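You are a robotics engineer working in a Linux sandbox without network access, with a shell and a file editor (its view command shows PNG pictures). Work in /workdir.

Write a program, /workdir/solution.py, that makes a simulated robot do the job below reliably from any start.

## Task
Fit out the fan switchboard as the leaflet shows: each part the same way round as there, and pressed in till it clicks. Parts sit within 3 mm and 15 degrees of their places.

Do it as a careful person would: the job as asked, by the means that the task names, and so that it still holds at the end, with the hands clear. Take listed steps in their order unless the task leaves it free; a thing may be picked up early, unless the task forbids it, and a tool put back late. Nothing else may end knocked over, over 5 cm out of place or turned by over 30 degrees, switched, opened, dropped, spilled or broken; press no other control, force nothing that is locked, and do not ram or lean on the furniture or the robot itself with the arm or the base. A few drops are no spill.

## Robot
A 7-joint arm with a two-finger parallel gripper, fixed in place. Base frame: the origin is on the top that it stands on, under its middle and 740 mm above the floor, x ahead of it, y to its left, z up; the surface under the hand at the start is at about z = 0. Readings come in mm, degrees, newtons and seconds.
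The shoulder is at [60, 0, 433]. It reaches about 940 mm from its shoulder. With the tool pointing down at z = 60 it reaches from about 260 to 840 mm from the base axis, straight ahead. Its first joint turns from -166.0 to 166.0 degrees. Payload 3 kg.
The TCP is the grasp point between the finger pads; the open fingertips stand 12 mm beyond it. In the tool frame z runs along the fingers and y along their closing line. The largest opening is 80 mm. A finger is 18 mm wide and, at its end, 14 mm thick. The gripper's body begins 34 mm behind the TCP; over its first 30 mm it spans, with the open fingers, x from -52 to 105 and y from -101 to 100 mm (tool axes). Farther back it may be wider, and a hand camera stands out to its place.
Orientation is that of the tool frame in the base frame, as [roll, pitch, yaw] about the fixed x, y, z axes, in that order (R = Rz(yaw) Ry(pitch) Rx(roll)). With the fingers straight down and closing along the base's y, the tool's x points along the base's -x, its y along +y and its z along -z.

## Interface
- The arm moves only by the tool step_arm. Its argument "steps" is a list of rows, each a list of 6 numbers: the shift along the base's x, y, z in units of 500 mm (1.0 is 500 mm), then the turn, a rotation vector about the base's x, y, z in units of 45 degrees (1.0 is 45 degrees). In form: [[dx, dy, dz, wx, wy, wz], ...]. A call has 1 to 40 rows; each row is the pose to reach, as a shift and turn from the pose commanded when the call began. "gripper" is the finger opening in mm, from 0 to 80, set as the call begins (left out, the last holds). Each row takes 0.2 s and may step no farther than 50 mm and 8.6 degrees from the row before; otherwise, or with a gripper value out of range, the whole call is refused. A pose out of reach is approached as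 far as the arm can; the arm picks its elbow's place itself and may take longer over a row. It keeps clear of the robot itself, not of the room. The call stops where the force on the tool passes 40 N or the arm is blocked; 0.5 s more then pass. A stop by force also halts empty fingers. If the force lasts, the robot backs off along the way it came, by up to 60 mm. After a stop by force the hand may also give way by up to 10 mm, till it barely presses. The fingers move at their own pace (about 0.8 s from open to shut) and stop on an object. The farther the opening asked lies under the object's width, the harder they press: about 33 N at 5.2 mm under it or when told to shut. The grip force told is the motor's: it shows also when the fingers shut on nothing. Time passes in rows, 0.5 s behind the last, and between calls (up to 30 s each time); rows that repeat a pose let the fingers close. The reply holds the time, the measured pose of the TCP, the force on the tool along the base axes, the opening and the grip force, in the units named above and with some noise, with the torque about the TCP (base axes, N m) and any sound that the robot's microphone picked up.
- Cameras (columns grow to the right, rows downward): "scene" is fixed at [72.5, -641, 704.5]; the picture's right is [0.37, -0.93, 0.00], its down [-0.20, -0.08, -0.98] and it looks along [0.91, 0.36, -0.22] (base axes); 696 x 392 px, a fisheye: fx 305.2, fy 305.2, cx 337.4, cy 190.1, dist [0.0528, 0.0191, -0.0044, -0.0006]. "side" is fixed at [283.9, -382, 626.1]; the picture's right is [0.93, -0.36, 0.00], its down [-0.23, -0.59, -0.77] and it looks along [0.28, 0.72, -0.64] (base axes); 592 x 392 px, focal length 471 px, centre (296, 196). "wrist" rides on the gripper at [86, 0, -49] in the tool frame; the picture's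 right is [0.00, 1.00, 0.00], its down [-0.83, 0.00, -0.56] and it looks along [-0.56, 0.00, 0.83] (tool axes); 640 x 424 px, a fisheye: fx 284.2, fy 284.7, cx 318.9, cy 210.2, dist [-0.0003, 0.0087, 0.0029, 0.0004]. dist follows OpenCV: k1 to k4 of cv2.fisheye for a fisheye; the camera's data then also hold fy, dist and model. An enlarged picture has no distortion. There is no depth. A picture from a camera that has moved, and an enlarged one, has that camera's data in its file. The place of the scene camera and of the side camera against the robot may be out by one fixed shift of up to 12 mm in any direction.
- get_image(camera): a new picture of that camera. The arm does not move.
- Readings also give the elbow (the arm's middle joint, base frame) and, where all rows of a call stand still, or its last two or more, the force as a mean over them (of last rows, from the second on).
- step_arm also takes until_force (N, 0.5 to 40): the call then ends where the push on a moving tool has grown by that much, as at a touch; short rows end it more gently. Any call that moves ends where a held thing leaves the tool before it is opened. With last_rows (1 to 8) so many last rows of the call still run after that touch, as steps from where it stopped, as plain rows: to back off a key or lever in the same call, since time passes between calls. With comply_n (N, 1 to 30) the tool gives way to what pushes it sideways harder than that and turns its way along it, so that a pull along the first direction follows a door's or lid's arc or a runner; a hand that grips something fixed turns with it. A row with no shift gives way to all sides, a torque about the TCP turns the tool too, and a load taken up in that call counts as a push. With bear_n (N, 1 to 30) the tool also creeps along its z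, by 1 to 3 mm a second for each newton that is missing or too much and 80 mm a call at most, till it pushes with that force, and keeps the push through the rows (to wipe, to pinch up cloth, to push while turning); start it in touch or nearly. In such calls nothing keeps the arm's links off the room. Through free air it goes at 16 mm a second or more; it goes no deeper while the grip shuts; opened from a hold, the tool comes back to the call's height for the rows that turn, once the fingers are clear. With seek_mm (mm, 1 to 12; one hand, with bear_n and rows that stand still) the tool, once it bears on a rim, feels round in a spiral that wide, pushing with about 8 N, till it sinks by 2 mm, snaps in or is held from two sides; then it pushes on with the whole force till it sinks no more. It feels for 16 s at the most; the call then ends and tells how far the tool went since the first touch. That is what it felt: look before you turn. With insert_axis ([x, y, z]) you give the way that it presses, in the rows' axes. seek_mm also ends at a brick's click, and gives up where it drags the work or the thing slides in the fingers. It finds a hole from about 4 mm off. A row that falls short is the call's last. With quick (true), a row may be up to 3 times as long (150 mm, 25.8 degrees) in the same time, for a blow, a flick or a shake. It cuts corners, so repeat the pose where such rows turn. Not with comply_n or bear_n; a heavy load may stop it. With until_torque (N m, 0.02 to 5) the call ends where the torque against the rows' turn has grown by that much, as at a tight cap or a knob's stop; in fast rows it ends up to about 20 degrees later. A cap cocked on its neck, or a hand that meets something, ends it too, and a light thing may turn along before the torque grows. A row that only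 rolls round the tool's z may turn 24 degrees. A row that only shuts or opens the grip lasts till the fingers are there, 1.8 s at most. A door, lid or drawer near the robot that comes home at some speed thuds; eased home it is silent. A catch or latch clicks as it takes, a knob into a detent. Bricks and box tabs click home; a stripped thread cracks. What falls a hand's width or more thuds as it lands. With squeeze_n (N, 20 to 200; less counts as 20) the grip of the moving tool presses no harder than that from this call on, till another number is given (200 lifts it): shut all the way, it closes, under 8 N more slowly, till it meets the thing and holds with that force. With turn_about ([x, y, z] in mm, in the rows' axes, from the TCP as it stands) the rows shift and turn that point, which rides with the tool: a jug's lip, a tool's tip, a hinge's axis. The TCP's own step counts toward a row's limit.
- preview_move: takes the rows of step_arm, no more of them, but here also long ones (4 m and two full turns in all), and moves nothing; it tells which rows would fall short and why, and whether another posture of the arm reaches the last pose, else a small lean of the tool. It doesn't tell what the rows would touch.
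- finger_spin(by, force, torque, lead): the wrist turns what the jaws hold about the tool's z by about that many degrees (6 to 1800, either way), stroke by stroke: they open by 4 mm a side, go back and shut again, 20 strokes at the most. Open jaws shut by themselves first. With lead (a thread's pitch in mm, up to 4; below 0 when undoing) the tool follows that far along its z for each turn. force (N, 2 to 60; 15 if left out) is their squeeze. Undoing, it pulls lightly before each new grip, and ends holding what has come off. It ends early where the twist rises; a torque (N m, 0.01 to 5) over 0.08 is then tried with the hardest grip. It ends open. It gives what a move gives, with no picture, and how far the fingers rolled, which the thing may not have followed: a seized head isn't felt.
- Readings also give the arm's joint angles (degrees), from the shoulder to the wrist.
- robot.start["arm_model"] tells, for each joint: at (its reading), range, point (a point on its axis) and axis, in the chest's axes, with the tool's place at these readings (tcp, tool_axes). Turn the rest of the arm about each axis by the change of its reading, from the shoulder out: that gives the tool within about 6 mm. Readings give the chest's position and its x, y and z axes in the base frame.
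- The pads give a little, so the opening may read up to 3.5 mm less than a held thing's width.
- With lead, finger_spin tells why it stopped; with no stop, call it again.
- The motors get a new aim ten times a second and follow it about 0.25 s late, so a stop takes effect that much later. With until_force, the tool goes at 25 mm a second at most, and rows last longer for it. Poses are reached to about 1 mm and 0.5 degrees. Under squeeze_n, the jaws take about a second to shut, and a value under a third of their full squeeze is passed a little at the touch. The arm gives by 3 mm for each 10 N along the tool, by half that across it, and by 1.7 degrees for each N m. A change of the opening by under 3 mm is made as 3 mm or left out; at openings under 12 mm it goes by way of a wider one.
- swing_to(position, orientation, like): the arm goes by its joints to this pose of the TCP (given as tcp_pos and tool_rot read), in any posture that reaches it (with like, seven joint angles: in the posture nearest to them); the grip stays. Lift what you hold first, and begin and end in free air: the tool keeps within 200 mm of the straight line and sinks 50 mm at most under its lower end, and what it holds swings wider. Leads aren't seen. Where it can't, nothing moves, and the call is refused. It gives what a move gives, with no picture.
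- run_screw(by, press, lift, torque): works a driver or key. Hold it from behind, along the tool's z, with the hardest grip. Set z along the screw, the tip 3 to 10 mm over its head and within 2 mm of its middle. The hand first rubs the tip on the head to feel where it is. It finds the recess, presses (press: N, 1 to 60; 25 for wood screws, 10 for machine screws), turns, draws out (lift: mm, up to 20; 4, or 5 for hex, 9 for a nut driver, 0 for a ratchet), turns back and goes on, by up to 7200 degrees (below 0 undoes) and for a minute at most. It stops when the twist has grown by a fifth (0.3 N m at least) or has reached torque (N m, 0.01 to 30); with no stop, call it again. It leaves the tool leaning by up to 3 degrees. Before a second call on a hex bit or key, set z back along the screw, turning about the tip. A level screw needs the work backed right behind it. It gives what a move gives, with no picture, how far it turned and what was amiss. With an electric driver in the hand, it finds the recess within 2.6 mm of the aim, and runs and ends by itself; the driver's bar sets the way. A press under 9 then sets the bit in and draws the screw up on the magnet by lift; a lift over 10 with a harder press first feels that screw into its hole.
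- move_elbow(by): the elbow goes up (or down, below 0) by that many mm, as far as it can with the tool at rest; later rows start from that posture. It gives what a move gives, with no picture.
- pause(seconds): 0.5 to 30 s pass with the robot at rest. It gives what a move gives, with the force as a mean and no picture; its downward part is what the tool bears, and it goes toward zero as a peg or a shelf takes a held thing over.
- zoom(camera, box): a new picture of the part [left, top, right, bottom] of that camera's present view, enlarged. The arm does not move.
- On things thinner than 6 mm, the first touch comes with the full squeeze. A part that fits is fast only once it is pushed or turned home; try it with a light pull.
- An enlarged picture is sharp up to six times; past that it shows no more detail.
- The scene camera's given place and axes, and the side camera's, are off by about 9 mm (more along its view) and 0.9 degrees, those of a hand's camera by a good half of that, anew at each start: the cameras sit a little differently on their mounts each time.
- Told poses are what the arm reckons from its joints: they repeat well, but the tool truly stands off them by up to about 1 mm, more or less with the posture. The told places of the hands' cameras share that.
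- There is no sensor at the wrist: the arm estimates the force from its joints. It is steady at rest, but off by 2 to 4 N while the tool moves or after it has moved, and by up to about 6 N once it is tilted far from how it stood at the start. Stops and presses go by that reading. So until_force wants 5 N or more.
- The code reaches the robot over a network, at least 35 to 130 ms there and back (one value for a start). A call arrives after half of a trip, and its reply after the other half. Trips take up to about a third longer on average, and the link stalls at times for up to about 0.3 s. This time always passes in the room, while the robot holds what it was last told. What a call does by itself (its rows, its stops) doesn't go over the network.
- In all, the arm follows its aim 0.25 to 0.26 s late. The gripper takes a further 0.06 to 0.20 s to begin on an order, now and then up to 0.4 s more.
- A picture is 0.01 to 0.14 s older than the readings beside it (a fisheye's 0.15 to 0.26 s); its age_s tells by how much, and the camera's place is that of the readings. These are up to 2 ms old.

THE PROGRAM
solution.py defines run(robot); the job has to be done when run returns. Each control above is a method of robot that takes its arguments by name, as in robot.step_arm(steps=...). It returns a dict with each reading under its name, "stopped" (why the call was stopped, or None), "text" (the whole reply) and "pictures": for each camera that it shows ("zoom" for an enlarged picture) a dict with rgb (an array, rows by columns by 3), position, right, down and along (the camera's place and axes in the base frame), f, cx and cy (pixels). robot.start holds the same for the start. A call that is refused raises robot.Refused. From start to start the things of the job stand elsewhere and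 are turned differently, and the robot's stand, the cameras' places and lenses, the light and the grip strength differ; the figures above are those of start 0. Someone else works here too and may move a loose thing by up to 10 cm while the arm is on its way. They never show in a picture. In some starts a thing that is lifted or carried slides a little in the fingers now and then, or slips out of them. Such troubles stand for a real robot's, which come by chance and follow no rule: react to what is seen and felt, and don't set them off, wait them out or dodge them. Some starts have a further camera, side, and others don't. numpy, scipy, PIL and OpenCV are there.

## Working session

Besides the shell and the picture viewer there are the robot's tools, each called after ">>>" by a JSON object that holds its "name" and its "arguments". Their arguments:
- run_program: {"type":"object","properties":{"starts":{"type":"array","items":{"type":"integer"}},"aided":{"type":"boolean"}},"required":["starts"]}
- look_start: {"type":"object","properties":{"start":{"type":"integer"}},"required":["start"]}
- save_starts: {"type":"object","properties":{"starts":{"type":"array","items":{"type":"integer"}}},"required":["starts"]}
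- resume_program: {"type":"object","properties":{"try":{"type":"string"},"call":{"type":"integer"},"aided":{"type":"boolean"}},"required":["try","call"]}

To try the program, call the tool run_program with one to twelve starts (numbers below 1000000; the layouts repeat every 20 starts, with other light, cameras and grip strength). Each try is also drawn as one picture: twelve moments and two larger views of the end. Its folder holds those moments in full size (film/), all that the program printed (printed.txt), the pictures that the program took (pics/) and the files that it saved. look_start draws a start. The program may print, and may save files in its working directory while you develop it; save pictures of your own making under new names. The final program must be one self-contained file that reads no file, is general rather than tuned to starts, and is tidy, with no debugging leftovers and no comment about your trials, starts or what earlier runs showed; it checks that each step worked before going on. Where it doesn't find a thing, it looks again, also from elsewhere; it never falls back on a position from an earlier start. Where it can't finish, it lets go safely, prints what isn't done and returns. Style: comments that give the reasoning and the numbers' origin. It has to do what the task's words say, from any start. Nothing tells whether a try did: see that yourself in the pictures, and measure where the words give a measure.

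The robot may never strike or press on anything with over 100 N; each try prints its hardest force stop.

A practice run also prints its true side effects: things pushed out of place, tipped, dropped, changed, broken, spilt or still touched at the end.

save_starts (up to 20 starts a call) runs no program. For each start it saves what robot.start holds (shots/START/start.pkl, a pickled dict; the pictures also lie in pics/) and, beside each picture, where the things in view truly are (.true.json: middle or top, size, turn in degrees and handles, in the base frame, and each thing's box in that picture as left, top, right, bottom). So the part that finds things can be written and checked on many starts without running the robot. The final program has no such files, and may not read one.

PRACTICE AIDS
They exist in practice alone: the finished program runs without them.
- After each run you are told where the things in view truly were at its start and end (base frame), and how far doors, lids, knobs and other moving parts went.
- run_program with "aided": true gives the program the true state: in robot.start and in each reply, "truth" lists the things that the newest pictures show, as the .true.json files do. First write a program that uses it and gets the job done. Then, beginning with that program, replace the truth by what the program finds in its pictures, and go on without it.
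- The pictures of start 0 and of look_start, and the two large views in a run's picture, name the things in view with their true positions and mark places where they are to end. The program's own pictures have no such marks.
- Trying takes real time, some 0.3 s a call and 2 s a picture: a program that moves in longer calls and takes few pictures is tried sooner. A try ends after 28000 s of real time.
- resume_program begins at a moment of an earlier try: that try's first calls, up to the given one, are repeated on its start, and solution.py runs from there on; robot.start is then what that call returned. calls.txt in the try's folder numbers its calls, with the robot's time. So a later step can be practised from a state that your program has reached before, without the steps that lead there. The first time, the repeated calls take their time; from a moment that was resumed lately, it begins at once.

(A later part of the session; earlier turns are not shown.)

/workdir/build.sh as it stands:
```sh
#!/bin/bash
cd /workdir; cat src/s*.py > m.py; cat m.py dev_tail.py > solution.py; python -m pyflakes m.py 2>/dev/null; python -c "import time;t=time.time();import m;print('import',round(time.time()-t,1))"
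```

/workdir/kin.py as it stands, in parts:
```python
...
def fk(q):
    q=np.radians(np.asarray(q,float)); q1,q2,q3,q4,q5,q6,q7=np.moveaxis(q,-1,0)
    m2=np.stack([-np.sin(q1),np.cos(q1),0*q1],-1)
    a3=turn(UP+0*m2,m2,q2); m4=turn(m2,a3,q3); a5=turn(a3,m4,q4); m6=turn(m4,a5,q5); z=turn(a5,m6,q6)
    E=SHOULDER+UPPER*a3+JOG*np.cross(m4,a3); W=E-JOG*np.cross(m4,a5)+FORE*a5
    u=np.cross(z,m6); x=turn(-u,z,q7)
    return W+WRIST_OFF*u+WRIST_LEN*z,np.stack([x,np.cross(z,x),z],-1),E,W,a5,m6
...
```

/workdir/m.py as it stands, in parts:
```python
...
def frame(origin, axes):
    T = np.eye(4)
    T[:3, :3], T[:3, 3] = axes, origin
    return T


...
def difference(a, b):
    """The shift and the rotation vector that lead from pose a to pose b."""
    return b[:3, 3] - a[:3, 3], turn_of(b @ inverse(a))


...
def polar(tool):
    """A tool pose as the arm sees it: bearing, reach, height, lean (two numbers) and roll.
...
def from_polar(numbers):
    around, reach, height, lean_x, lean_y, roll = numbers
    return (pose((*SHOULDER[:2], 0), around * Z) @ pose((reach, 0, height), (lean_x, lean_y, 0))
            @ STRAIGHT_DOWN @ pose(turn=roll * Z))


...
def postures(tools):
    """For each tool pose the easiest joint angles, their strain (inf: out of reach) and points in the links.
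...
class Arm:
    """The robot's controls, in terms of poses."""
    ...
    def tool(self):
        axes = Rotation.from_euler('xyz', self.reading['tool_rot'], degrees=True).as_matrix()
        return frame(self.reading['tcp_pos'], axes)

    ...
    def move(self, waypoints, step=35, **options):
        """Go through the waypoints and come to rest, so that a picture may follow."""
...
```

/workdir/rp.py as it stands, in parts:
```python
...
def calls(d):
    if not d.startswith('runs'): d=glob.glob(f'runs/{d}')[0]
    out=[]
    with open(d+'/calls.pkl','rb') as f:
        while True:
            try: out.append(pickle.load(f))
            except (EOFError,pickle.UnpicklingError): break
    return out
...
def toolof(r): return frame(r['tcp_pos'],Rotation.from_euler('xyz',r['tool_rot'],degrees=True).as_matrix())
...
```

View /workdir/v/a.png

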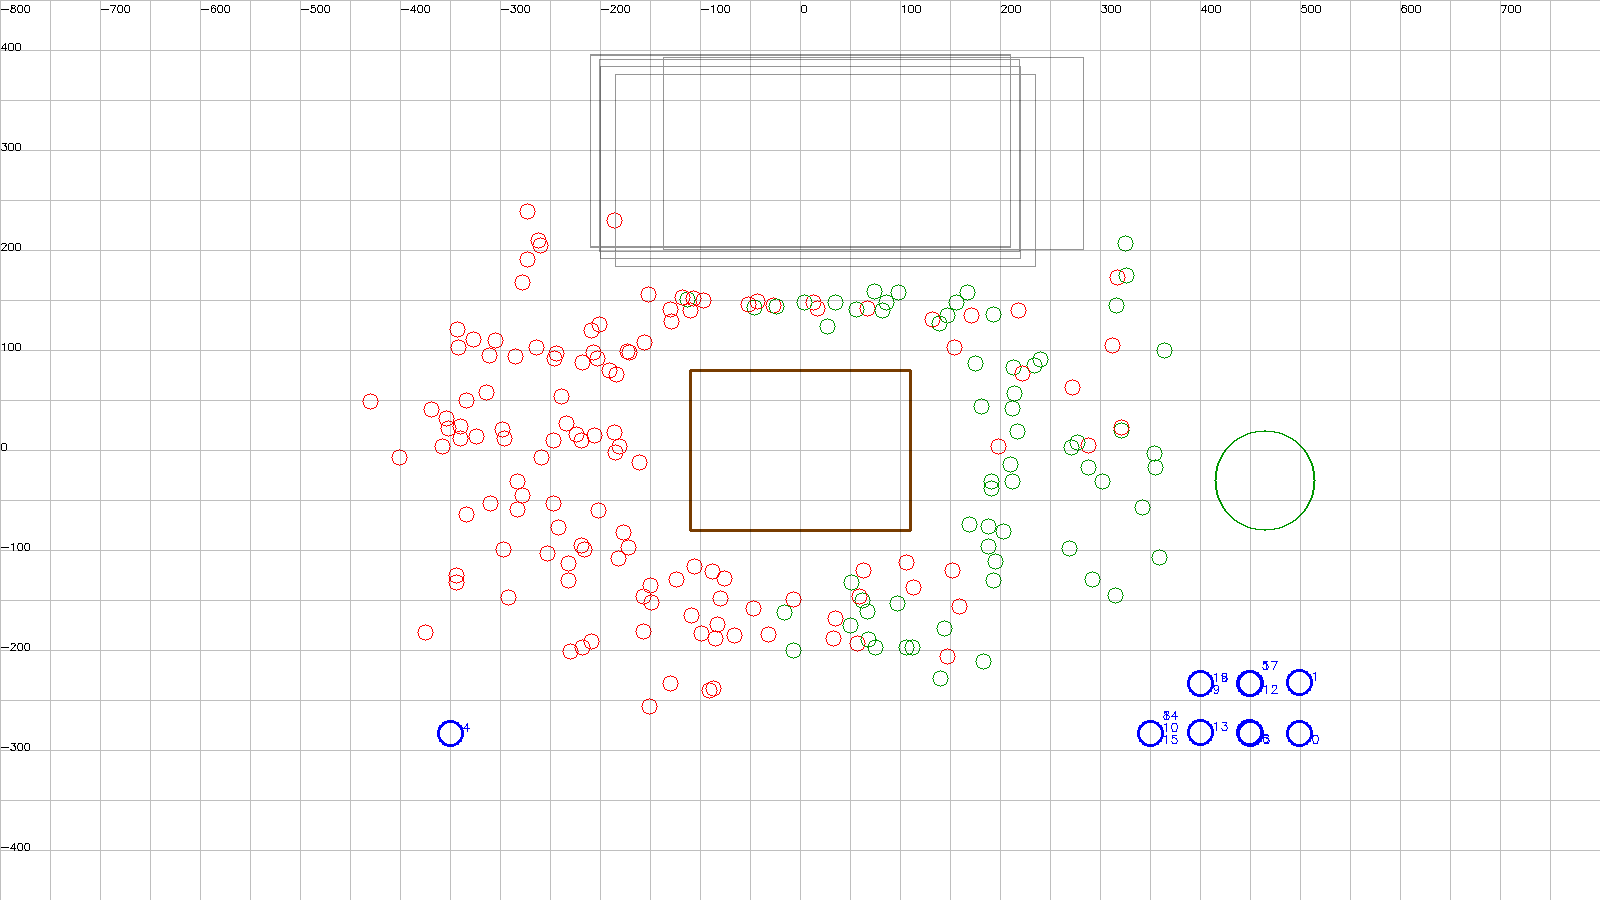

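```bash
cd /workdir; cat runs/009_start4/printed.txt | cut -c1-250; python - <<'E'
from rp import *
C=calls('009_start4')
for n,(name,kw,r) in enumerate(C):
    if isinstance(r,dict) and name in('step_arm','start'):
        j=np.array(r['joint angles'] if 'joint angles' in r else r.get('joints',[0]*7)); print(n,polar(toolof(r)).round(),j.round(),postures(toolof(r)[None])[0][0].round())
print({k:(v if k not in('pictures',) else '') for k,v in C[2][2].items()})
print([ (k,v) for k,v in C[3][2].items() if k!='pictures'])
E
grep -h -i -B3 -A3 "snap" runs/00[5-8]*/printed.txt | cut -c1-600 | head -40
```

```text
board [ 280.8 -355.4   -8.3] 0.95
leaflet [-12. 191.] -2.0
cal [ 283.43 -349.84] -90.15 [  4.13  -1.3  -16.09] [ 0.21  0.21 -0.04]
cal [ 283.74 -349.15] -89.99 [  5.69  -1.24 -16.05] [ 0.14 -0.05 -0.19]
cal [ 284.   -349.11] -89.97 [  5.73  -0.88 -16.4 ] [ 0.19 -0.05 -0.2 ]
   PREVIEW 24 would fall short: row 10, 11, 12, 13, 14, 15, 16, 17, 18, 19 (row 10: joint 1, 2 at its end (1 is at the shoulder); short by 15.0 mm and 3.0 degrees; another posture of the arm reaches the last pose)
   PREVIEW 25 would fall short: row 5, 6, 7, 8, 9, 10, 11, 12, 13, 14, 15, 16, 17, 18, 19 (row 5: the arm would meet the robot's body; short by 6.0 mm and 1.0 degrees; another posture of the arm reaches the last pose)
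   PREVIEW 26 would fall short: row 9, 10, 11, 12, 13, 14, 15, 16, 17, 18, 19 (row 9: joint 1, 2 at its end (1 is at the shoulder); short by 11.0 mm and 2.0 degrees; another posture of the arm reaches the last pose)
   PREVIEW 27 would fall short: row 5, 6, 7, 8, 9, 10, 11, 12, 13, 14, 15, 16, 17, 18, 19 (row 5: the arm would meet the robot's body; short by 14.0 mm and 3.0 degrees; another posture of the arm reaches the last pose)
   PREVIEW 28 would fall short: row 11, 12, 13, 14, 15, 16, 17, 18, 19 (row 11: joint 1, 2 at its end (1 is at the shoulder); short by 13.0 mm and 2.0 degrees; another posture of the arm reaches the last pose)
   PREVIEW 29 would fall short: row 6, 7, 8, 9, 10, 11, 12, 13, 14, 15, 16, 17, 18, 19 (row 6: the arm would meet the robot's body; short by 23.0 mm and 4.0 degrees; another posture of the arm reaches the last pose)
   PREVIEW 30 would fall short: row 12, 13, 14, 15, 16, 17, 18, 19 (row 12: joint 1, 2 at its end (1 is at the shoulder); short by 7.0 mm and 1.0 degrees; another posture of the arm reaches the last pose)
   PREVIEW 31 would fall short: row 6, 7, 8, 9, 10, 11, 12, 13, 14, 15, 16, 17, 18, 19 (row 6: the arm would meet the robot's body; short by 17.0 mm and 2.0 degrees; another posture of the arm reaches the last pose)
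no view -40 -190
calls 41 cpu 9
0 [-96. 549. 266.   0.   0. -96.] [-94.  14.  -1. 127.   0.  39. -96.] [-96.  14.  -0. 127.   0.  39. -96.]
2 [-96. 420. 380.   0.   0.   0.] [-98. -18.   3. 146.   1.  52.  -1.] [-96. -18.   0. 146.   0.  52.   0.]
6 [-71. 376. 368.  -0.  -0. -71.] [-73. -26.   2. 155.   1.  51. -72.] [-71. -25.   0. 155.   0.  51. -71.]
10 [-55. 379. 189.  -0.  -0.  35.] [-87.   5.  30. 160.  -9.  16.  42.] [-53.   4.  -1. 160.   0.  16.  35.]
13 [-64. 397. 189.  -0.  -0. -64.] [-107.    8.   39.  156.  -18.   18.  -51.] [-62.   6.  -2. 157.   0.  17. -64.]
16 [ -61.  459.  188.   -0.    0. -151.] [-117.   23.   51.  142.  -40.   29. -123.] [ -59.   13.   -2.  145.    0.   22. -151.]
19 [ -23.  422.  269.    0.   -0. -128.] [-139.   11.  114.  152.  -17.   34. -116.] [ -18.   -5.   -6.  152.   -0.   33. -128.]
22 [ -35.  364.  269.   -0.    0. -155.] [-152.   33.  110.  159.  -48.   44. -122.] [ -36.  -14.    1.  162.    0.   32. -155.]
33 [-91. 590. 268.   0.   0. -96.] [-140.   30.   51.  117.  -32.   48.  -76.] [-92.  19.   1. 118.  -0.  42. -96.]
34 [-94. 601. 269.  -0.  -0. -93.] [-139.   31.   49.  114.  -31.   49.  -73.] [-92.  21.  -1. 116.   0.  43. -93.]
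37 [-70. 649. 269.   0.  -0. -70.] [-112.   39.   48.  102.  -35.   55.  -48.] [-70.  28.   0. 104.  -0.  48. -70.]
40 [-58. 415. 269.  -0.   0. -58.] [-124.  -14.   70.  152.   23.   36.  -74.] [-60.  -6.   2. 153.   0.  33. -58.]
{'stopped': None, 'text': "clock: 7.2\ntcp_pos: [18.3, -417.9, 380.4]\ntool_rot: [180.0, 0.0, 84.3]\nwrist_force: [-1.0, 0.5, 1.6]\nmean force: [-1.19, 0.6, 1.61]\ntorque: [-0.03, -0.02, 0.02]\nwidth: 79.9\nfinger_force: 0.0\njoint angles: [-98.5, -18.4, 2.8, 146.4, 1.1, 51.9, -0.9]\nelbow: [66.9, 21.0, 759.2]\njoints allow a turn about the tool's z of: [150.0, -250.0]\nchest position: [-0.1, 0.1, 433.0]\nchest axes: [[1.0, 0.0, 0.0], [0.0, 1.0, 0.0], [0.0, 0.0, 1.0]]", 'clock': 7.2, 'tcp_pos': [18.3, -417.9, 380.4], 'tool_rot': [180.0, 0.0, 84.3], 'wrist_force': [-1.0, 0.5, 1.6], 'mean force': [-1.19, 0.6, 1.61], 'torque': [-0.03, -0.02, 0.02], 'width': 79.9, 'finger_force': 0.0, 'joint angles': [-98.5, -18.4, 2.8, 146.4, 1.1, 51.9, -0.9], 'elbow': [66.9, 21.0, 759.2], "joints allow a turn about the tool's z of": [150.0, -250.0], 'chest position': [-0.1, 0.1, 433.0], 'chest axes': [[1.0, 0.0, 0.0], [0.0, 1.0, 0.0], [0.0, 0.0, 1.0]], 'pictures': ''}
[('stopped', None), ('text', 'taken'), ('taken', '')]
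go [ 286.  -246.5  100. ] err [-0.2  0.1  0.2] [ 0.1 -0.1  0. ] F [-0.2, 0.0, 0.5] w 44.2 None t 22.9
go [ 286.  -246.5   86. ] err [ 0.   0.2 -0.3] [ 0.1 -0.1  0. ] F [-0.6, -1.7, -1.1] w 44.2 None t 24.1
down | clock: 25.8 ; tcp_pos: [286.3, -246.9, 71.8] ; tool_rot: [179.9, 0.1, 180.0] ; wrist_force: [0.9, -1.1, -1.0] ; torque: [-0.04, 0.03, 0.03] ; width: 44.2 ; finger_force: 28.0 ; stopped in row 5: the force on the tool changed by as much as was asked; the commanded pose now lies on the row's line, as far along as the tool got
bear | clock: 28.8 ; tcp_pos: [286.7, -247.0, 59.0] ; tool_rot: [-179.6, 0.1, -180.0] ; wrist_force: [-0.3, -1.1, -0.2] ; mean force: [-0.06, -0.59, 4.19] ; torque: [0.15, -0.14, 0.12] ; width: 44.2 ; finger_force: 28.2 ; the tool went since the first touch: [-0.2, 0.2, -0.9] ; heard: snap ; stopped in row 10: it sank and bears again, or is held from two sides; the commanded pose is now the measured one
bear | clock: 31.6 ; tcp_pos: [286.7, -247.1, 58.9] ; tool_rot: [-179.6, 0.1, -179.9] ; wrist_force: [-4.8, 4.6, 30.6] ; mean force: [-4.4, 4.1, 27.56] ; torque: [0.27, -0.05, 0.11] ; width: 44.2 ; finger_force: 27.7
zero | clock: 32.9 ; tcp_pos: [286.7, -247.1, 58.9] ; tool_rot: [-179.6, 0.1, -179.9] ; wrist_force: [-4.7, 4.5, 30.4] ; mean force: [-4.75, 4.52, 30.39] ; torque: [0.28, -0.04, 0.11] ; width: 44.2 ; finger_force: 28.1
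pull | clock: 34.5 ; tcp_pos: [286.7, -247.1, 58.9] ; tool_rot: [-179.7, 0.1, -179.9] ; wrist_force: [-0.8, -0.4, 0.5] ; torque: [0.15, -0.14, 0.11] ; width: 44.2 ; finger_force: 28.4
```

```bash
cd /workdir; python - <<'E'
from rp import *
for d in ('009_start0','009_start3'):
  C=calls(d); print(d)
  for n,(name,kw,r) in enumerate(C):
    if isinstance(r,dict) and name in('step_arm','start'):
        j=np.array(r['joint angles']); print(n,polar(toolof(r)).round(),j.round(),postures(toolof(r)[None])[0][0].round(),r['elbow'])
E
cat runs/004_start0/printed.txt | cut -c1-220 | head -60
```

```text
009_start0
0 [ 67. 396. 341.   0.   0.  67.] [ 65. -19.   2. 153.   1.  45.  66.] [ 67. -19.   0. 153.   0.  45.  67.] [47.9, -21.1, 759.0]
2 [ 67. 420. 380.   0.   0.   0.] [ 75. -18.  -8. 146.  -3.  52.   2.] [ 67. -18.  -0. 146.  -0.  52.   0.] [66.1, -24.0, 759.0]
6 [ 28. 483. 380.  -0.  -0.  73.] [ 44.  -8. -16. 135.  -3.  52.  75.] [ 27.  -8.   1. 135.   0.  52.  73.] [101.0, 8.1, 757.1]
7 [ 28. 483. 364.  -0.  -0.  72.] [ 44.  -6. -16. 136.  -2.  50.  74.] [ 26.  -6.   2. 136.   0.  50.  72.] [108.0, 13.9, 756.0]
19 [ 22. 502. 186.   0.  -0.  67.] [ 42.  20. -19. 137.  15.  26.  56.] [ 21.  18.   1. 137.  -0.  25.  67.] [210.1, 101.9, 705.1]
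22 [ 15. 480. 185.   0.  -0. -30.] [ 19.  16.  -4. 141.   3.  23. -32.] [ 15.  16.   0. 141.  -0.  23. -30.] [219.1, 50.0, 714.1]
25 [ 17. 726. 264.  -0.   0. -13.] [ 22.  42.  -6.  82.   4.  57. -15.] [ 18.  42.  -1.  82.   0.  57. -13.] [316.0, 93.0, 613.9]
28 [ 35. 649. 265.   0.   0. -10.] [ 34.  28.   1. 104.  -0.  48. -10.] [ 34.  28.   1. 104.  -0.  47. -10.] [243.0, 126.9, 672.2]
31 [ 37. 372. 265.  -0.  -0.  -8.] [ 35. -12.   2. 161.   1.  31.  -9.] [ 36. -12.   1. 161.   0.  31.  -8.] [71.0, 12.0, 759.0]
34 [   7.  365.  266.   -0.   -0. -152.] [  37.  -15.  -33.  162.  -16.   32. -141.] [   7.  -13.    1.  162.    0.   31. -152.] [74.4, -44.9, 756.1]
35 [   6.  366.  264.   -0.    0. -159.] [  37.  -15.  -35.  161.  -16.   32. -148.] [   5.  -13.    1.  162.    0.   31. -159.] [76.0, -47.0, 756.1]
38 [ -30.  501.  266.    0.   -0. -135.] [  22.   11.  -50.  137.   15.   37. -146.] [ -30.    7.    1.  137.   -0.   35. -135.] [190.0, -16.9, 732.1]
41 [  3. 463. 265.   0.   0. -11.] [ 58.   3. -54. 144.   5.  34. -15.] [  3.   2.  -0. 144.   0.  34. -11.] [152.1, 21.1, 746.0]
009_start3
0 [ 81. 403. 352.   0.   0.  81.] [ 78. -19.   3. 152.   1.  47.  80.] [ 81. -19.  -0. 151.  -0.  47.  81.] [52.0, -22.1, 759.0]
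2 [ 81. 420. 380.   0.   0.  -0.] [ 89. -18.  -8. 146.  -3.  52.   2.] [ 82. -18.  -1. 146.  -0.  52.  -0.] [72.1, -23.2, 759.0]
6 [ 74. 461. 364.   0.   0.  74.] [ 77. -10.  -3. 140.  -1.  50.  74.] [ 74. -10.  -0. 140.  -0.  50.  74.] [71.0, 26.0, 757.9]
18 [ 68. 479. 186.  -0.   0.  68.] [ 75.  16.  -7. 141.   5.  23.  65.] [ 68.  16.  -0. 141.   0.  23.  68.] [111.9, 157.8, 714.0]
21 [ 61. 459. 185.   0.   0. -30.] [ 51.  14.   8. 145.  -5.  21. -26.] [ 60.  14.   0. 145.  -0.  21. -30.] [148.0, 129.0, 719.9]
24 [ 61. 724. 265.   0.   0. -29.] [ 54.  42.   8.  82.  -6.  56. -26.] [ 60.  41.   0.  82.  -0.  56. -29.] [207.9, 227.0, 614.9]
27 [ 82. 639. 266.  -0.  -0.  -8.] [ 70.  27.  12. 107.  -8.  46.  -4.] [ 82.  27.  -0. 107.   0.  46.  -8.] [116.1, 209.9, 677.2]
30 [ 84. 363. 266.  -0.  -0.  -6.] [ 69. -14.  17. 163.   8.  31. -11.] [ 84. -14.   0. 163.   0.  31.  -6.] [37.1, 7.9, 758.9]
33 [  55.  364.  266.   -0.   -0. -150.] [  72.  -14.  -19.  162.   -9.   31. -144.] [  54.  -13.    0.  162.    0.   31. -150.] [86.1, -10.0, 758.0]
34 [  53.  364.  266.   -0.   -0. -157.] [  72.  -14.  -21.  162.  -10.   31. -150.] [  53.  -13.    0.  162.    0.   31. -157.] [86.9, -11.0, 757.9]
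37 [  13.  457.  266.    0.    0. -123.] [  49.    1.  -36.  145.    2.   34. -124.] [   1.    1.   12.  145.   -0.   34. -123.] [145.2, 24.0, 747.1]
40 [ 40. 506. 265.  -0.   0. -65.] [ 68.   9. -28. 136.   7.  36. -70.] [ 42.   8.  -2. 136.   0.  36. -65.] [141.1, 99.0, 733.0]
every row is in reach
{'stopped': None, 'every row is in reach': '', 'pictures': {}}
go [427.7 -15.1 223.7] err [-0.4 -0.9  0.2] [ 0.  -0.1 -0. ] F [-2.4, -0.6, -0.4] w 80.1 None t 2.9
go [427.7 -15.1 223.7] err [0.1 0.9 0.3] [ 0.  -0.1  0.1] F [-2.4, -0.5, -0.6] w 80.1 None t 3.9
clock: 3.9
tcp_pos: [427.8, -14.2, 224.0]
tool_rot: [-140.6, 0.1, 158.7]
wrist_force: [-2.4, -0.5, -0.6]
torque: [-0.14, -0.08, 0.1]
width: 80.1
finger_force: 0.0
joint angles: [28.3, 6.2, -17.6, 147.4, -38.1, 56.3, 61.7]
elbow: [169.8, 30.8, 739.0]
joints allow a turn about the tool's z of: [60.0, -270.0]
chest position: [-0.0, -0.1, 432.9]
chest axes: [[1.0, 0.0, 0.0], [0.0, 1.0, 0.0], [0.0, 0.0, 1.0]]
go [427.7 -15.1 223.7] err [ 0.3 -0.2 -0.4] [-0.1  0.3 -0.2] F [-2.4, -0.2, -0.4] w 0.0 None t 5.9
go [427.7 -15.1 223.7] err [0.1 0.2 0.2] [ 0.  -0.1  0.2] F [-2.3, 0.3, -0.5] w 79.8 None t 7.9
every row is in reach
{'stopped': None, 'every row is in reach': '', 'pictures': {}}
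go [427.7 -15.1 223.7] err [ 0.2  0.1 -0.5] [ 0.  -0.1 -0.1] F [-1.0, -0.9, -0.9] w 79.8 None t 11.2
go [427.7 -15.1 223.7] err [ 0.3 -0.1  0.3] [-0.1  0.1  0.1] F [-1.2, -0.6, -0.9] w 79.8 None t 12.2
clock: 12.2
tcp_pos: [428.0, -15.2, 224.0]
tool_rot: [179.9, -39.6, -111.2]
wrist_force: [-1.2, -0.6, -0.9]
torque: [-0.17, 0.07, 0.07]
width: 79.8
finger_force: 0.0
joint angles: [23.6, 6.2, -13.0, 147.2, -38.5, 56.9, -28.2]
elbow: [172.0, 28.8, 739.0]
joints allow a turn about the tool's z of: [150.0, -180.0]
chest position: [-0.0, -0.1, 432.9]
chest axes: [[1.0, 0.0, 0.0], [0.0, 1.0, 0.0], [0.0, 0.0, 1.0]]
go [427.7 -15.1 223.7] err [-0.8 -0.3  0.2] [-0.1  0.1  0.1] F [-0.9, -0.7, -0.8] w 0.0 None t 14.2
go [427.7 -15.1 223.7] err [0.4 0.1 0.1] [ 0.  -0.1 -0.3] F [-1.3, -1.7, -0.3] w 79.4 None t 16.2
every row is in reach
{'stopped': None, 'every row is in reach': '', 'pictures': {}}
go [427.7 -15.1 223.7] err [ 0.1  0.6 -0.5] [-0.2  0.1  0.1] F [-1.6, 0.8, -0.7] w 79.4 None t 19.5
go [427.7 -15.1 223.7] err [-0.6 -0.8  0.2] [ 0.4 -0.3 -0. ] F [-2.0, 0.5, -0.3] w 79.4 None t 20.5
clock: 20.5
tcp_pos: [427.1, -15.9, 223.9]
tool_rot: [141.0, -0.1, -21.4]
wrist_force: [-2.0, 0.5, -0.3]
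torque: [-0.36, -0.05, 0.19]
width: 79.4
finger_force: 0.1
joint angles: [18.9, 5.6, -8.7, 147.6, -38.9, 56.5, -117.9]
elbow: [170.0, 25.0, 740.0]
joints allow a turn about the tool's z of: [240.0, -90.0]
chest position: [-0.0, -0.1, 432.9]
chest axes: [[1.0, 0.0, 0.0], [0.0, 1.0, 0.0], [0.0, 0.0, 1.0]]
go [427.7 -15.1 223.7] err [0.3 0.7 0.2] [-0.1  0.1 -0. ] F [-1.9, -0.3, -0.2] w 0.0 None t 22.5
go [427.7 -15.1 223.7] err [ 0.2 -0.4  0.1] [-0.   0.2 -0. ] F [-1.9, 0.1, -0.2] w 79.4 None t 24.5
```

```bash
cd /workdir; ./build.sh; cat m.py > solution.py; cat >> solution.py <<'E'

def run(robot):
    np.set_printoptions(suppress=True,precision=1)
    arm=Arm(robot)
    def show(tag):
        r=arm.reading; print(tag,r['clock'],polar(arm.tool).round(),np.array(r['joint angles']),postures(arm.tool[None])[0][0].round(),r['elbow'],r['stopped'],r['text'].split('\n')[-1][:150])
    show('start')
    for k in range(2):
        arm.reading=robot.move_elbow(by=300); show('elbow')
    arm.reading=robot.swing_to(position=arm.reading['tcp_pos'],orientation=arm.reading['tool_rot'],like=postures(arm.tool[None])[0][0].tolist()); show('swing')
    arm.move([from_polar((-35+k*2,364+k*10,269,0,0,-155+k*20)) for k in range(13)]); show('moved')
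    arm.reading=robot.move_elbow(by=300); show('elbow')
    arm.reading=robot.swing_to(position=arm.reading['tcp_pos'],orientation=arm.reading['tool_rot'],like=postures(arm.tool[None])[0][0].tolist()); show('swing')
    arm.move([from_polar((-11-k*3,484+k*12,269,0,0,85-k*20)) for k in range(13)]); show('moved')
    arm.reading=robot.move_elbow(by=300); show('elbow')
    arm.move([from_polar((-47,628-k*8,269,k*4,0,-155+k*5)) for k in range(13)]); show('moved')
    arm.reading=robot.move_elbow(by=300); show('elbow')
    arm.reading=robot.swing_to(position=arm.reading['tcp_pos'],orientation=arm.reading['tool_rot'],like=postures(arm.tool[None])[0][0].tolist()); show('swing')
E
```

```text
import 0.4
```

>>> {"name": "resume_program", "arguments": {"try": "009_start4", "call": 22}}

```text
start 4: the program crashed; ended at 47 s after 0 calls; force stops 0; side effects: none; picture: runs/010_start4/film.png
truly, at the start (base frame, mm): white switch module middle [451.0, -72.0, 11.0], turned 46.0 degrees; white switch module middle [27.0, -199.0, 11.0], turned -127.0 degrees; white switch module middle [425.0, -367.0, 11.0], turned 168.0 degrees; white switch module middle [276.0, -91.0, 11.0], turned 99.0 degrees; red indicator module middle [381.0, -179.0, 11.0], turned -145.0 degrees; ivory fuse holder middle [295.0, -10.0, 11.0], turned -108.0 degrees; cream fan regulator middle [138.0, -665.0, 20.0], turned 69.0 degrees; grey dimmer module middle [456.0, -667.0, 11.0], turned 102.0 degrees; white socket module middle [370.0, -525.0, 15.0], turned 119.0 degrees; green fuse carrier middle [95.0, -383.0, 8.0], turned 29.0 degrees; blue regulator knob middle [252.0, -652.0, 8.0], turned -8.0 degrees; black dimmer knob middle [202.0, -553.0, 8.0], turned 68.0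 degrees; fan switchboard middle [283.0, -350.0, 23.0], turned -90.0 degrees; red scrap tray middle [253.0, -815.0, 12.0], turned -90.0 degrees
truly, at the end (base frame, mm): white switch module middle [451.0, -72.0, 11.0], turned 46.0 degrees; white switch module middle [27.0, -199.0, 11.0], turned -127.0 degrees; white switch module middle [425.0, -367.0, 11.0], turned 168.0 degrees; white switch module middle [276.0, -91.0, 11.0], turned 99.0 degrees; red indicator module middle [381.0, -179.0, 11.0], turned -145.0 degrees; ivory fuse holder middle [295.0, -10.0, 11.0], turned -108.0 degrees; cream fan regulator middle [138.0, -665.0, 20.0], turned 69.0 degrees; grey dimmer module middle [456.0, -667.0, 11.0], turned 102.0 degrees; white socket module middle [370.0, -525.0, 15.0], turned 119.0 degrees; green fuse carrier middle [95.0, -383.0, 8.0], turned 29.0 degrees; blue regulator knob middle [252.0, -652.0, 8.0], turned -8.0 degrees; black dimmer knob middle [202.0, -553.0, 8.0], turned 68.0 degrees; fan switchboard middle [283.0, -350.0, 23.0], turned -90.0 degrees; leaflet middle [570.0, -340.0, 133.0], turned -91.0 degrees
Traceback (most recent call last):
  File "solution.py", line 1279, in run
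    arm=Arm(robot)
  File "solution.py", line 741, in __init__
    self.lens = robot.start['pictures']['wrist']
                ~~~~~~~~~~~~~~~~~~~~~~~^^^^^^^^^
KeyError: 'wrist'
```

```bash
cd /workdir; python - <<'E'
s=open('solution.py').read()
s=s.replace("    arm=Arm(robot)\n    def show","    robot.start['pictures']=robot.get_image(camera='wrist')['pictures']; arm=Arm(robot)\n    import os; print(os.getcwd(), os.path.exists('/workdir/runs/009_start4/calls.pkl'))\n    def show")
open('solution.py','w').write(s)
E
```

```text
(no output)
```

>>> {"name": "resume_program", "arguments": {"try": "009_start4", "call": 22}}

```text
start 4: the program ran to its end; ended at 81 s after 14 calls; force stops 0; side effects: none; picture: runs/011_start4/film.png
truly, at the start (base frame, mm): white switch module middle [451.0, -72.0, 11.0], turned 46.0 degrees; white switch module middle [27.0, -199.0, 11.0], turned -127.0 degrees; white switch module middle [425.0, -367.0, 11.0], turned 168.0 degrees; white switch module middle [276.0, -91.0, 11.0], turned 99.0 degrees; red indicator module middle [381.0, -179.0, 11.0], turned -145.0 degrees; ivory fuse holder middle [295.0, -10.0, 11.0], turned -108.0 degrees; cream fan regulator middle [138.0, -665.0, 20.0], turned 69.0 degrees; grey dimmer module middle [456.0, -667.0, 11.0], turned 102.0 degrees; white socket module middle [370.0, -525.0, 15.0], turned 119.0 degrees; green fuse carrier middle [95.0, -383.0, 8.0], turned 29.0 degrees; blue regulator knob middle [252.0, -652.0, 8.0], turned -8.0 degrees; black dimmer knob middle [202.0, -553.0, 8.0], turned 68.0 degrees; fan switchboard middle [283.0, -350.0, 23.0], turned -90.0 degrees; red scrap tray middle [253.0, -815.0, 12.0], turned -90.0 degrees
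truly, at the end (base frame, mm): white switch module middle [451.0, -72.0, 11.0], turned 46.0 degrees; white switch module middle [27.0, -199.0, 11.0], turned -127.0 degrees; white switch module middle [425.0, -367.0, 11.0], turned 168.0 degrees; white switch module middle [276.0, -91.0, 11.0], turned 99.0 degrees; red indicator module middle [381.0, -179.0, 11.0], turned -145.0 degrees; ivory fuse holder middle [295.0, -10.0, 11.0], turned -108.0 degrees; cream fan regulator middle [138.0, -665.0, 20.0], turned 69.0 degrees; grey dimmer module middle [456.0, -667.0, 11.0], turned 102.0 degrees; white socket module middle [370.0, -525.0, 15.0], turned 119.0 degrees; green fuse carrier middle [95.0, -383.0, 8.0], turned 29.0 degrees; blue regulator knob middle [252.0, -652.0, 8.0], turned -8.0 degrees; black dimmer knob middle [202.0, -553.0, 8.0], turned 68.0 degrees; leaflet middle [570.0, -340.0, 133.0], turned -91.0 degrees; fan switchboard middle [283.0, -350.0, 23.0], turned -90.0 degrees
.0 [ -35.  364.  269.   -0.    0. -155.] [-161.6   24.3  119.8  160.3  -35.8   38.  -129.8] [ -36.  -14.    1.  162.    0.   32. -155.] [-5.1, -97.0, 738.1] None chest axes: [[1.0, 0.0, 0.0], [0.0, 1.0, 0.0], [0.0, 0.0, 1.0]]
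elbow 48.9 [ -35.  364.  269.   -0.    0. -155.] [-161.5   24.4  119.8  160.3  -35.8   38.1 -129.8] [ -36.  -14.    1.  162.    0.   32. -155.] [-5.9, -97.0, 738.0] None chest axes: [[1.0, 0.0, 0.0], [0.0, 1.0, 0.0], [0.0, 0.0, 1.0]]
swing 54.0 [ -35.  363.  270.   -0.   -0. -155.] [ -34.8  -14.1   -0.4  162.3   -0.8   31.7 -154.4] [ -37.  -14.    2.  162.    0.   32. -155.] [62.0, -2.1, 759.9] None chest axes: [[1.0, 0.0, 0.0], [0.0, 1.0, 0.0], [0.0, 0.0, 1.0]]
moved 62.8 [-11. 484. 269.  -0.  -0.  85.] [-29.6   4.6  18.3 140.3  -2.7  35.3  87. ] [ -9.   4.  -2. 140.   0.  35.  85.] [162.9, -28.9, 741.9] None chest axes: [[1.0, 0.0, 0.0], [0.0, 1.0, 0.0], [0.0, 0.0, 1.0]]
elbow 63.7 [-11. 484. 269.  -0.  -0.  85.] [-29.6   4.6  18.3 140.3  -2.6  35.3  86.9] [-10.   4.  -2. 140.   0.  35.  85.] [162.9, -28.9, 741.9] None chest axes: [[1.0, 0.0, 0.0], [0.0, 1.0, 0.0], [0.0, 0.0, 1.0]]
swing 65.3 [-11. 484. 269.  -0.  -0.  85.] [-11.3   4.3   0.1 140.3  -0.1  35.3  85. ] [-10.   4.  -2. 140.   0.  35.  85.] [163.9, -21.1, 741.9] None chest axes: [[1.0, 0.0, 0.0], [0.0, 1.0, 0.0], [0.0, 0.0, 1.0]]
moved 74.1 [ -47.  628.  269.    0.    0. -155.] [ -56.8   25.2   10.3  109.3   -5.6   46.2 -151.5] [ -48.   25.    1.  109.   -0.   46. -155.] [185.9, -166.0, 684.0] None chest axes: [[1.0, 0.0, 0.0], [0.0, 1.0, 0.0], [0.0, 0.0, 1.0]]
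elbow 75.2 [ -47.  628.  269.    0.    0. -155.] [ -56.7   25.2   10.3  109.3   -5.6   46.2 -151.3] [ -48.   25.    1.  109.   -0.   46. -155.] [185.9, -166.0, 684.0] None chest axes: [[1.0, 0.0, 0.0], [0.0, 1.0, 0.0], [0.0, 0.0, 1.0]]
moved 78.6 [-47. 532. 270.  48.  -0. -95.] [ -75.9   19.6   16.8  122.9   48.2   61.5 -140.3] [ -64.   19.    4.  123.   52.   64. -142.] [127.1, -169.1, 704.0] None chest axes: [[1.0, 0.0, 0.0], [0.0, 1.0, 0.0], [0.0, 0.0, 1.0]]
elbow 79.5 [-47. 532. 269.  48.  -0. -95.] [ -75.9   19.7   16.8  122.9   48.2   61.5 -140.4] [ -64.   19.    4.  122.   52.   64. -142.] [127.1, -169.1, 704.0] None chest axes: [[1.0, 0.0, 0.0], [0.0, 1.0, 0.0], [0.0, 0.0, 1.0]]
swing 80.7 [-47. 532. 270.  48.  -0. -95.] [ -62.8   19.     3.   122.4   52.1   64.5 -142.6] [ -63.   19.    4.  122.   52.   64. -143.] [146.1, -158.9, 705.1] None chest axes: [[1.0, 0.0, 0.0], [0.0, 1.0, 0.0], [0.0, 0.0, 1.0]]
```

```bash
cd /workdir; head -c 600 runs/011_start4/printed.txt; cat kin.py | head -30; python - <<'E'
from rp import *
import kin
for a,b in [([-161.5,24.4,119.8,160.3,-35.8,38.1,-129.8],[-34.8,-14.1,-0.4,162.3,-0.8,31.7,-154.4]),([-87,5,30,160,-9,16,42],[-53,4,-1,160,0,16,35]),([-117,23,51,142,-40,29,-123],[-59,13,-2,145,0,22,-151]),([-140,30,51,117,-32,48,-76],[-92,19,1,118,0,42,-96]),([37,-15,-33,162,-16,32,-141],[7,-13,1,162,0,31,-152]),([42,20,-19,137,15,26,56],[21,18,1,137,0,25,67])]:
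    a,b=np.array(a,float),np.array(b,float)
    T=[kin.fk(a+(b-a)*s) for s in (0,.5,1)]
    T=[t[0] if isinstance(t,tuple) else t for t in T]
    print(abs(a-b).max(),(T[1][:3,3]-(T[0][:3,3]+T[2][:3,3])/2),difference(T[0],T[1])[1])
E
```

```text
/workdir/runs/011_start4 True
start 46.7 [ -35.  364.  269.   -0.    0. -155.] [-152.5   32.9  109.5  158.9  -47.6   44.2 -121.5] [ -36.  -14.    1.  162.    0.   32. -155.] [-35.9, -138.1, 713.1] None chest axes: [[1.0, 0.0, 0.0], [0.0, 1.0, 0.0], [0.0, 0.0, 1.0]]
elbow 48.0 [ -35.  364.  269.   -0.    0. -155.] [-161.6   24.3  119.8  160.3  -35.8   38.  -129.8] [ -36.  -14.    1.  162.    0.   32. -155.] [-5.1, -97.0, 738.1] None chest axes: [[1.0, 0.0, 0.0], [0.0, 1.0, 0.0], [0.0, 0.0, 1.0]]
elbow 48.9 [ -35.  364.  269.   -0.    0. -155.] [-161.5   24.4  119.8  160.3  -35.8   38.1 -129.8] import numpy as np
SHOULDER=np.array([60.,0,433]); UPPER,FORE,JOG,WRIST_OFF,WRIST_LEN=316.,384.,82.5,88.,207.
QLIM=np.array([[-164,164],[-99,99],[-164,164],[6,174],[-164,164],[-33,179],[-209,119.]])
def dot(a,b): return np.sum(a*b,-1)
def turn(v,axis,ang):
    c,s=np.cos(ang)[...,None],np.sin(ang)[...,None]
    return v*c+np.cross(axis,v)*s+axis*dot(axis,v)[...,None]*(1-c)
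def angle_about(a,b,axis): return np.arctan2(dot(np.cross(a,b),axis),dot(a,b))
UP=np.array([0,0,1.])
def fk(q):
    q=np.radians(np.asarray(q,float)); q1,q2,q3,q4,q5,q6,q7=np.moveaxis(q,-1,0)
    m2=np.stack([-np.sin(q1),np.cos(q1),0*q1],-1)
    a3=turn(UP+0*m2,m2,q2); m4=turn(m2,a3,q3); a5=turn(a3,m4,q4); m6=turn(m4,a5,q5); z=turn(a5,m6,q6)
    E=SHOULDER+UPPER*a3+JOG*np.cross(m4,a3); W=E-JOG*np.cross(m4,a5)+FORE*a5
    u=np.cross(z,m6); x=turn(-u,z,q7)
    return W+WRIST_OFF*u+WRIST_LEN*z,np.stack([x,np.cross(z,x),z],-1),E,W,a5,m6
def ik_all(p,R,step=4):
    q7=np.radians(np.repeat(np.arange(QLIM[6,0],QLIM[6,1],step),2)); br=np.resize([1,-1],len(q7))
    x,y,z=(R[...,None,:,k] for k in range(3))
    u=y*np.sin(q7)[:,None]-x*np.cos(q7)[:,None]; m6=np.cross(u,z)
    d=p[...,None,:]-WRIST_LEN*z-WRIST_OFF*u-SHOULDER; L=np.linalg.norm(d,axis=-1); d=d/L[...,None]
    lu,lf=np.hypot(UPPER,JOG),np.hypot(FORE,JOG); ou,of=np.arctan2(JOG,UPPER),np.arctan2(JOG,FORE)
    with np.errstate(invalid='ignore'):
        q4=np.arccos((L*L-lu*lu-lf*lf)/(2*lu*lf))+ou+of
        beta=np.arccos((L*L+lf*lf-lu*lu)/(2*L*lf))+of
        A,B=dot(z,d),dot(u,d)
        q6=np.arctan2(B,A)+br*np.arccos(np.cos(beta)/np.hypot(A,B))
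    q6=(q6+np.pi/2)%(2*np.pi)-np.pi/2
    a5=z*np.cos(q6)[...,None]+u*np.sin(q6)[...,None]
    m4=np.cross(d,a5)/np.sin(beta)[...,None]; a3=turn(a5,m4,-q4)Traceback (most recent call last):
  File "<stdin>", line 7, in <module>
IndexError: too many indices for array: array is 1-dimensional, but 2 were indexed
```

```bash
cd /workdir; python - <<'E'
from rp import *
import kin
for a,b in [([-161.5,24.4,119.8,160.3,-35.8,38.1,-129.8],[-34.8,-14.1,-0.4,162.3,-0.8,31.7,-154.4]),([-87,5,30,160,-9,16,42],[-53,4,-1,160,0,16,35]),([-117,23,51,142,-40,29,-123],[-59,13,-2,145,0,22,-151]),([-140,30,51,117,-32,48,-76],[-92,19,1,118,0,42,-96]),([37,-15,-33,162,-16,32,-141],[7,-13,1,162,0,31,-152]),([42,20,-19,137,15,26,56],[21,18,1,137,0,25,67])]:
    a,b=np.array(a,float),np.array(b,float)
    T=[frame(*kin.fk(a+(b-a)*s)[:2]) for s in (0,.5,1)]
    print(abs(a-b).max(),(T[1][:3,3]-(T[0][:3,3]+T[2][:3,3])/2),difference(T[0],T[1])[1])
E
```

```text
126.7 [-58.17  26.24 -94.66] [ 6.08 17.11  0.9 ]
34.0 [-0.76  0.46 -1.35] [0.06 0.21 0.72]
58.0 [ -4.51  13.56 -22.64] [3.41 2.32 0.24]
50.0 [  3.85  11.26 -28.99] [3.35 0.33 0.36]
34.0 [ 1.55 -0.27  3.81] [ 0.   -0.56  0.16]
21.0 [-1.49 -0.35 -2.94] [ 0.24 -0.03  0.25]
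```

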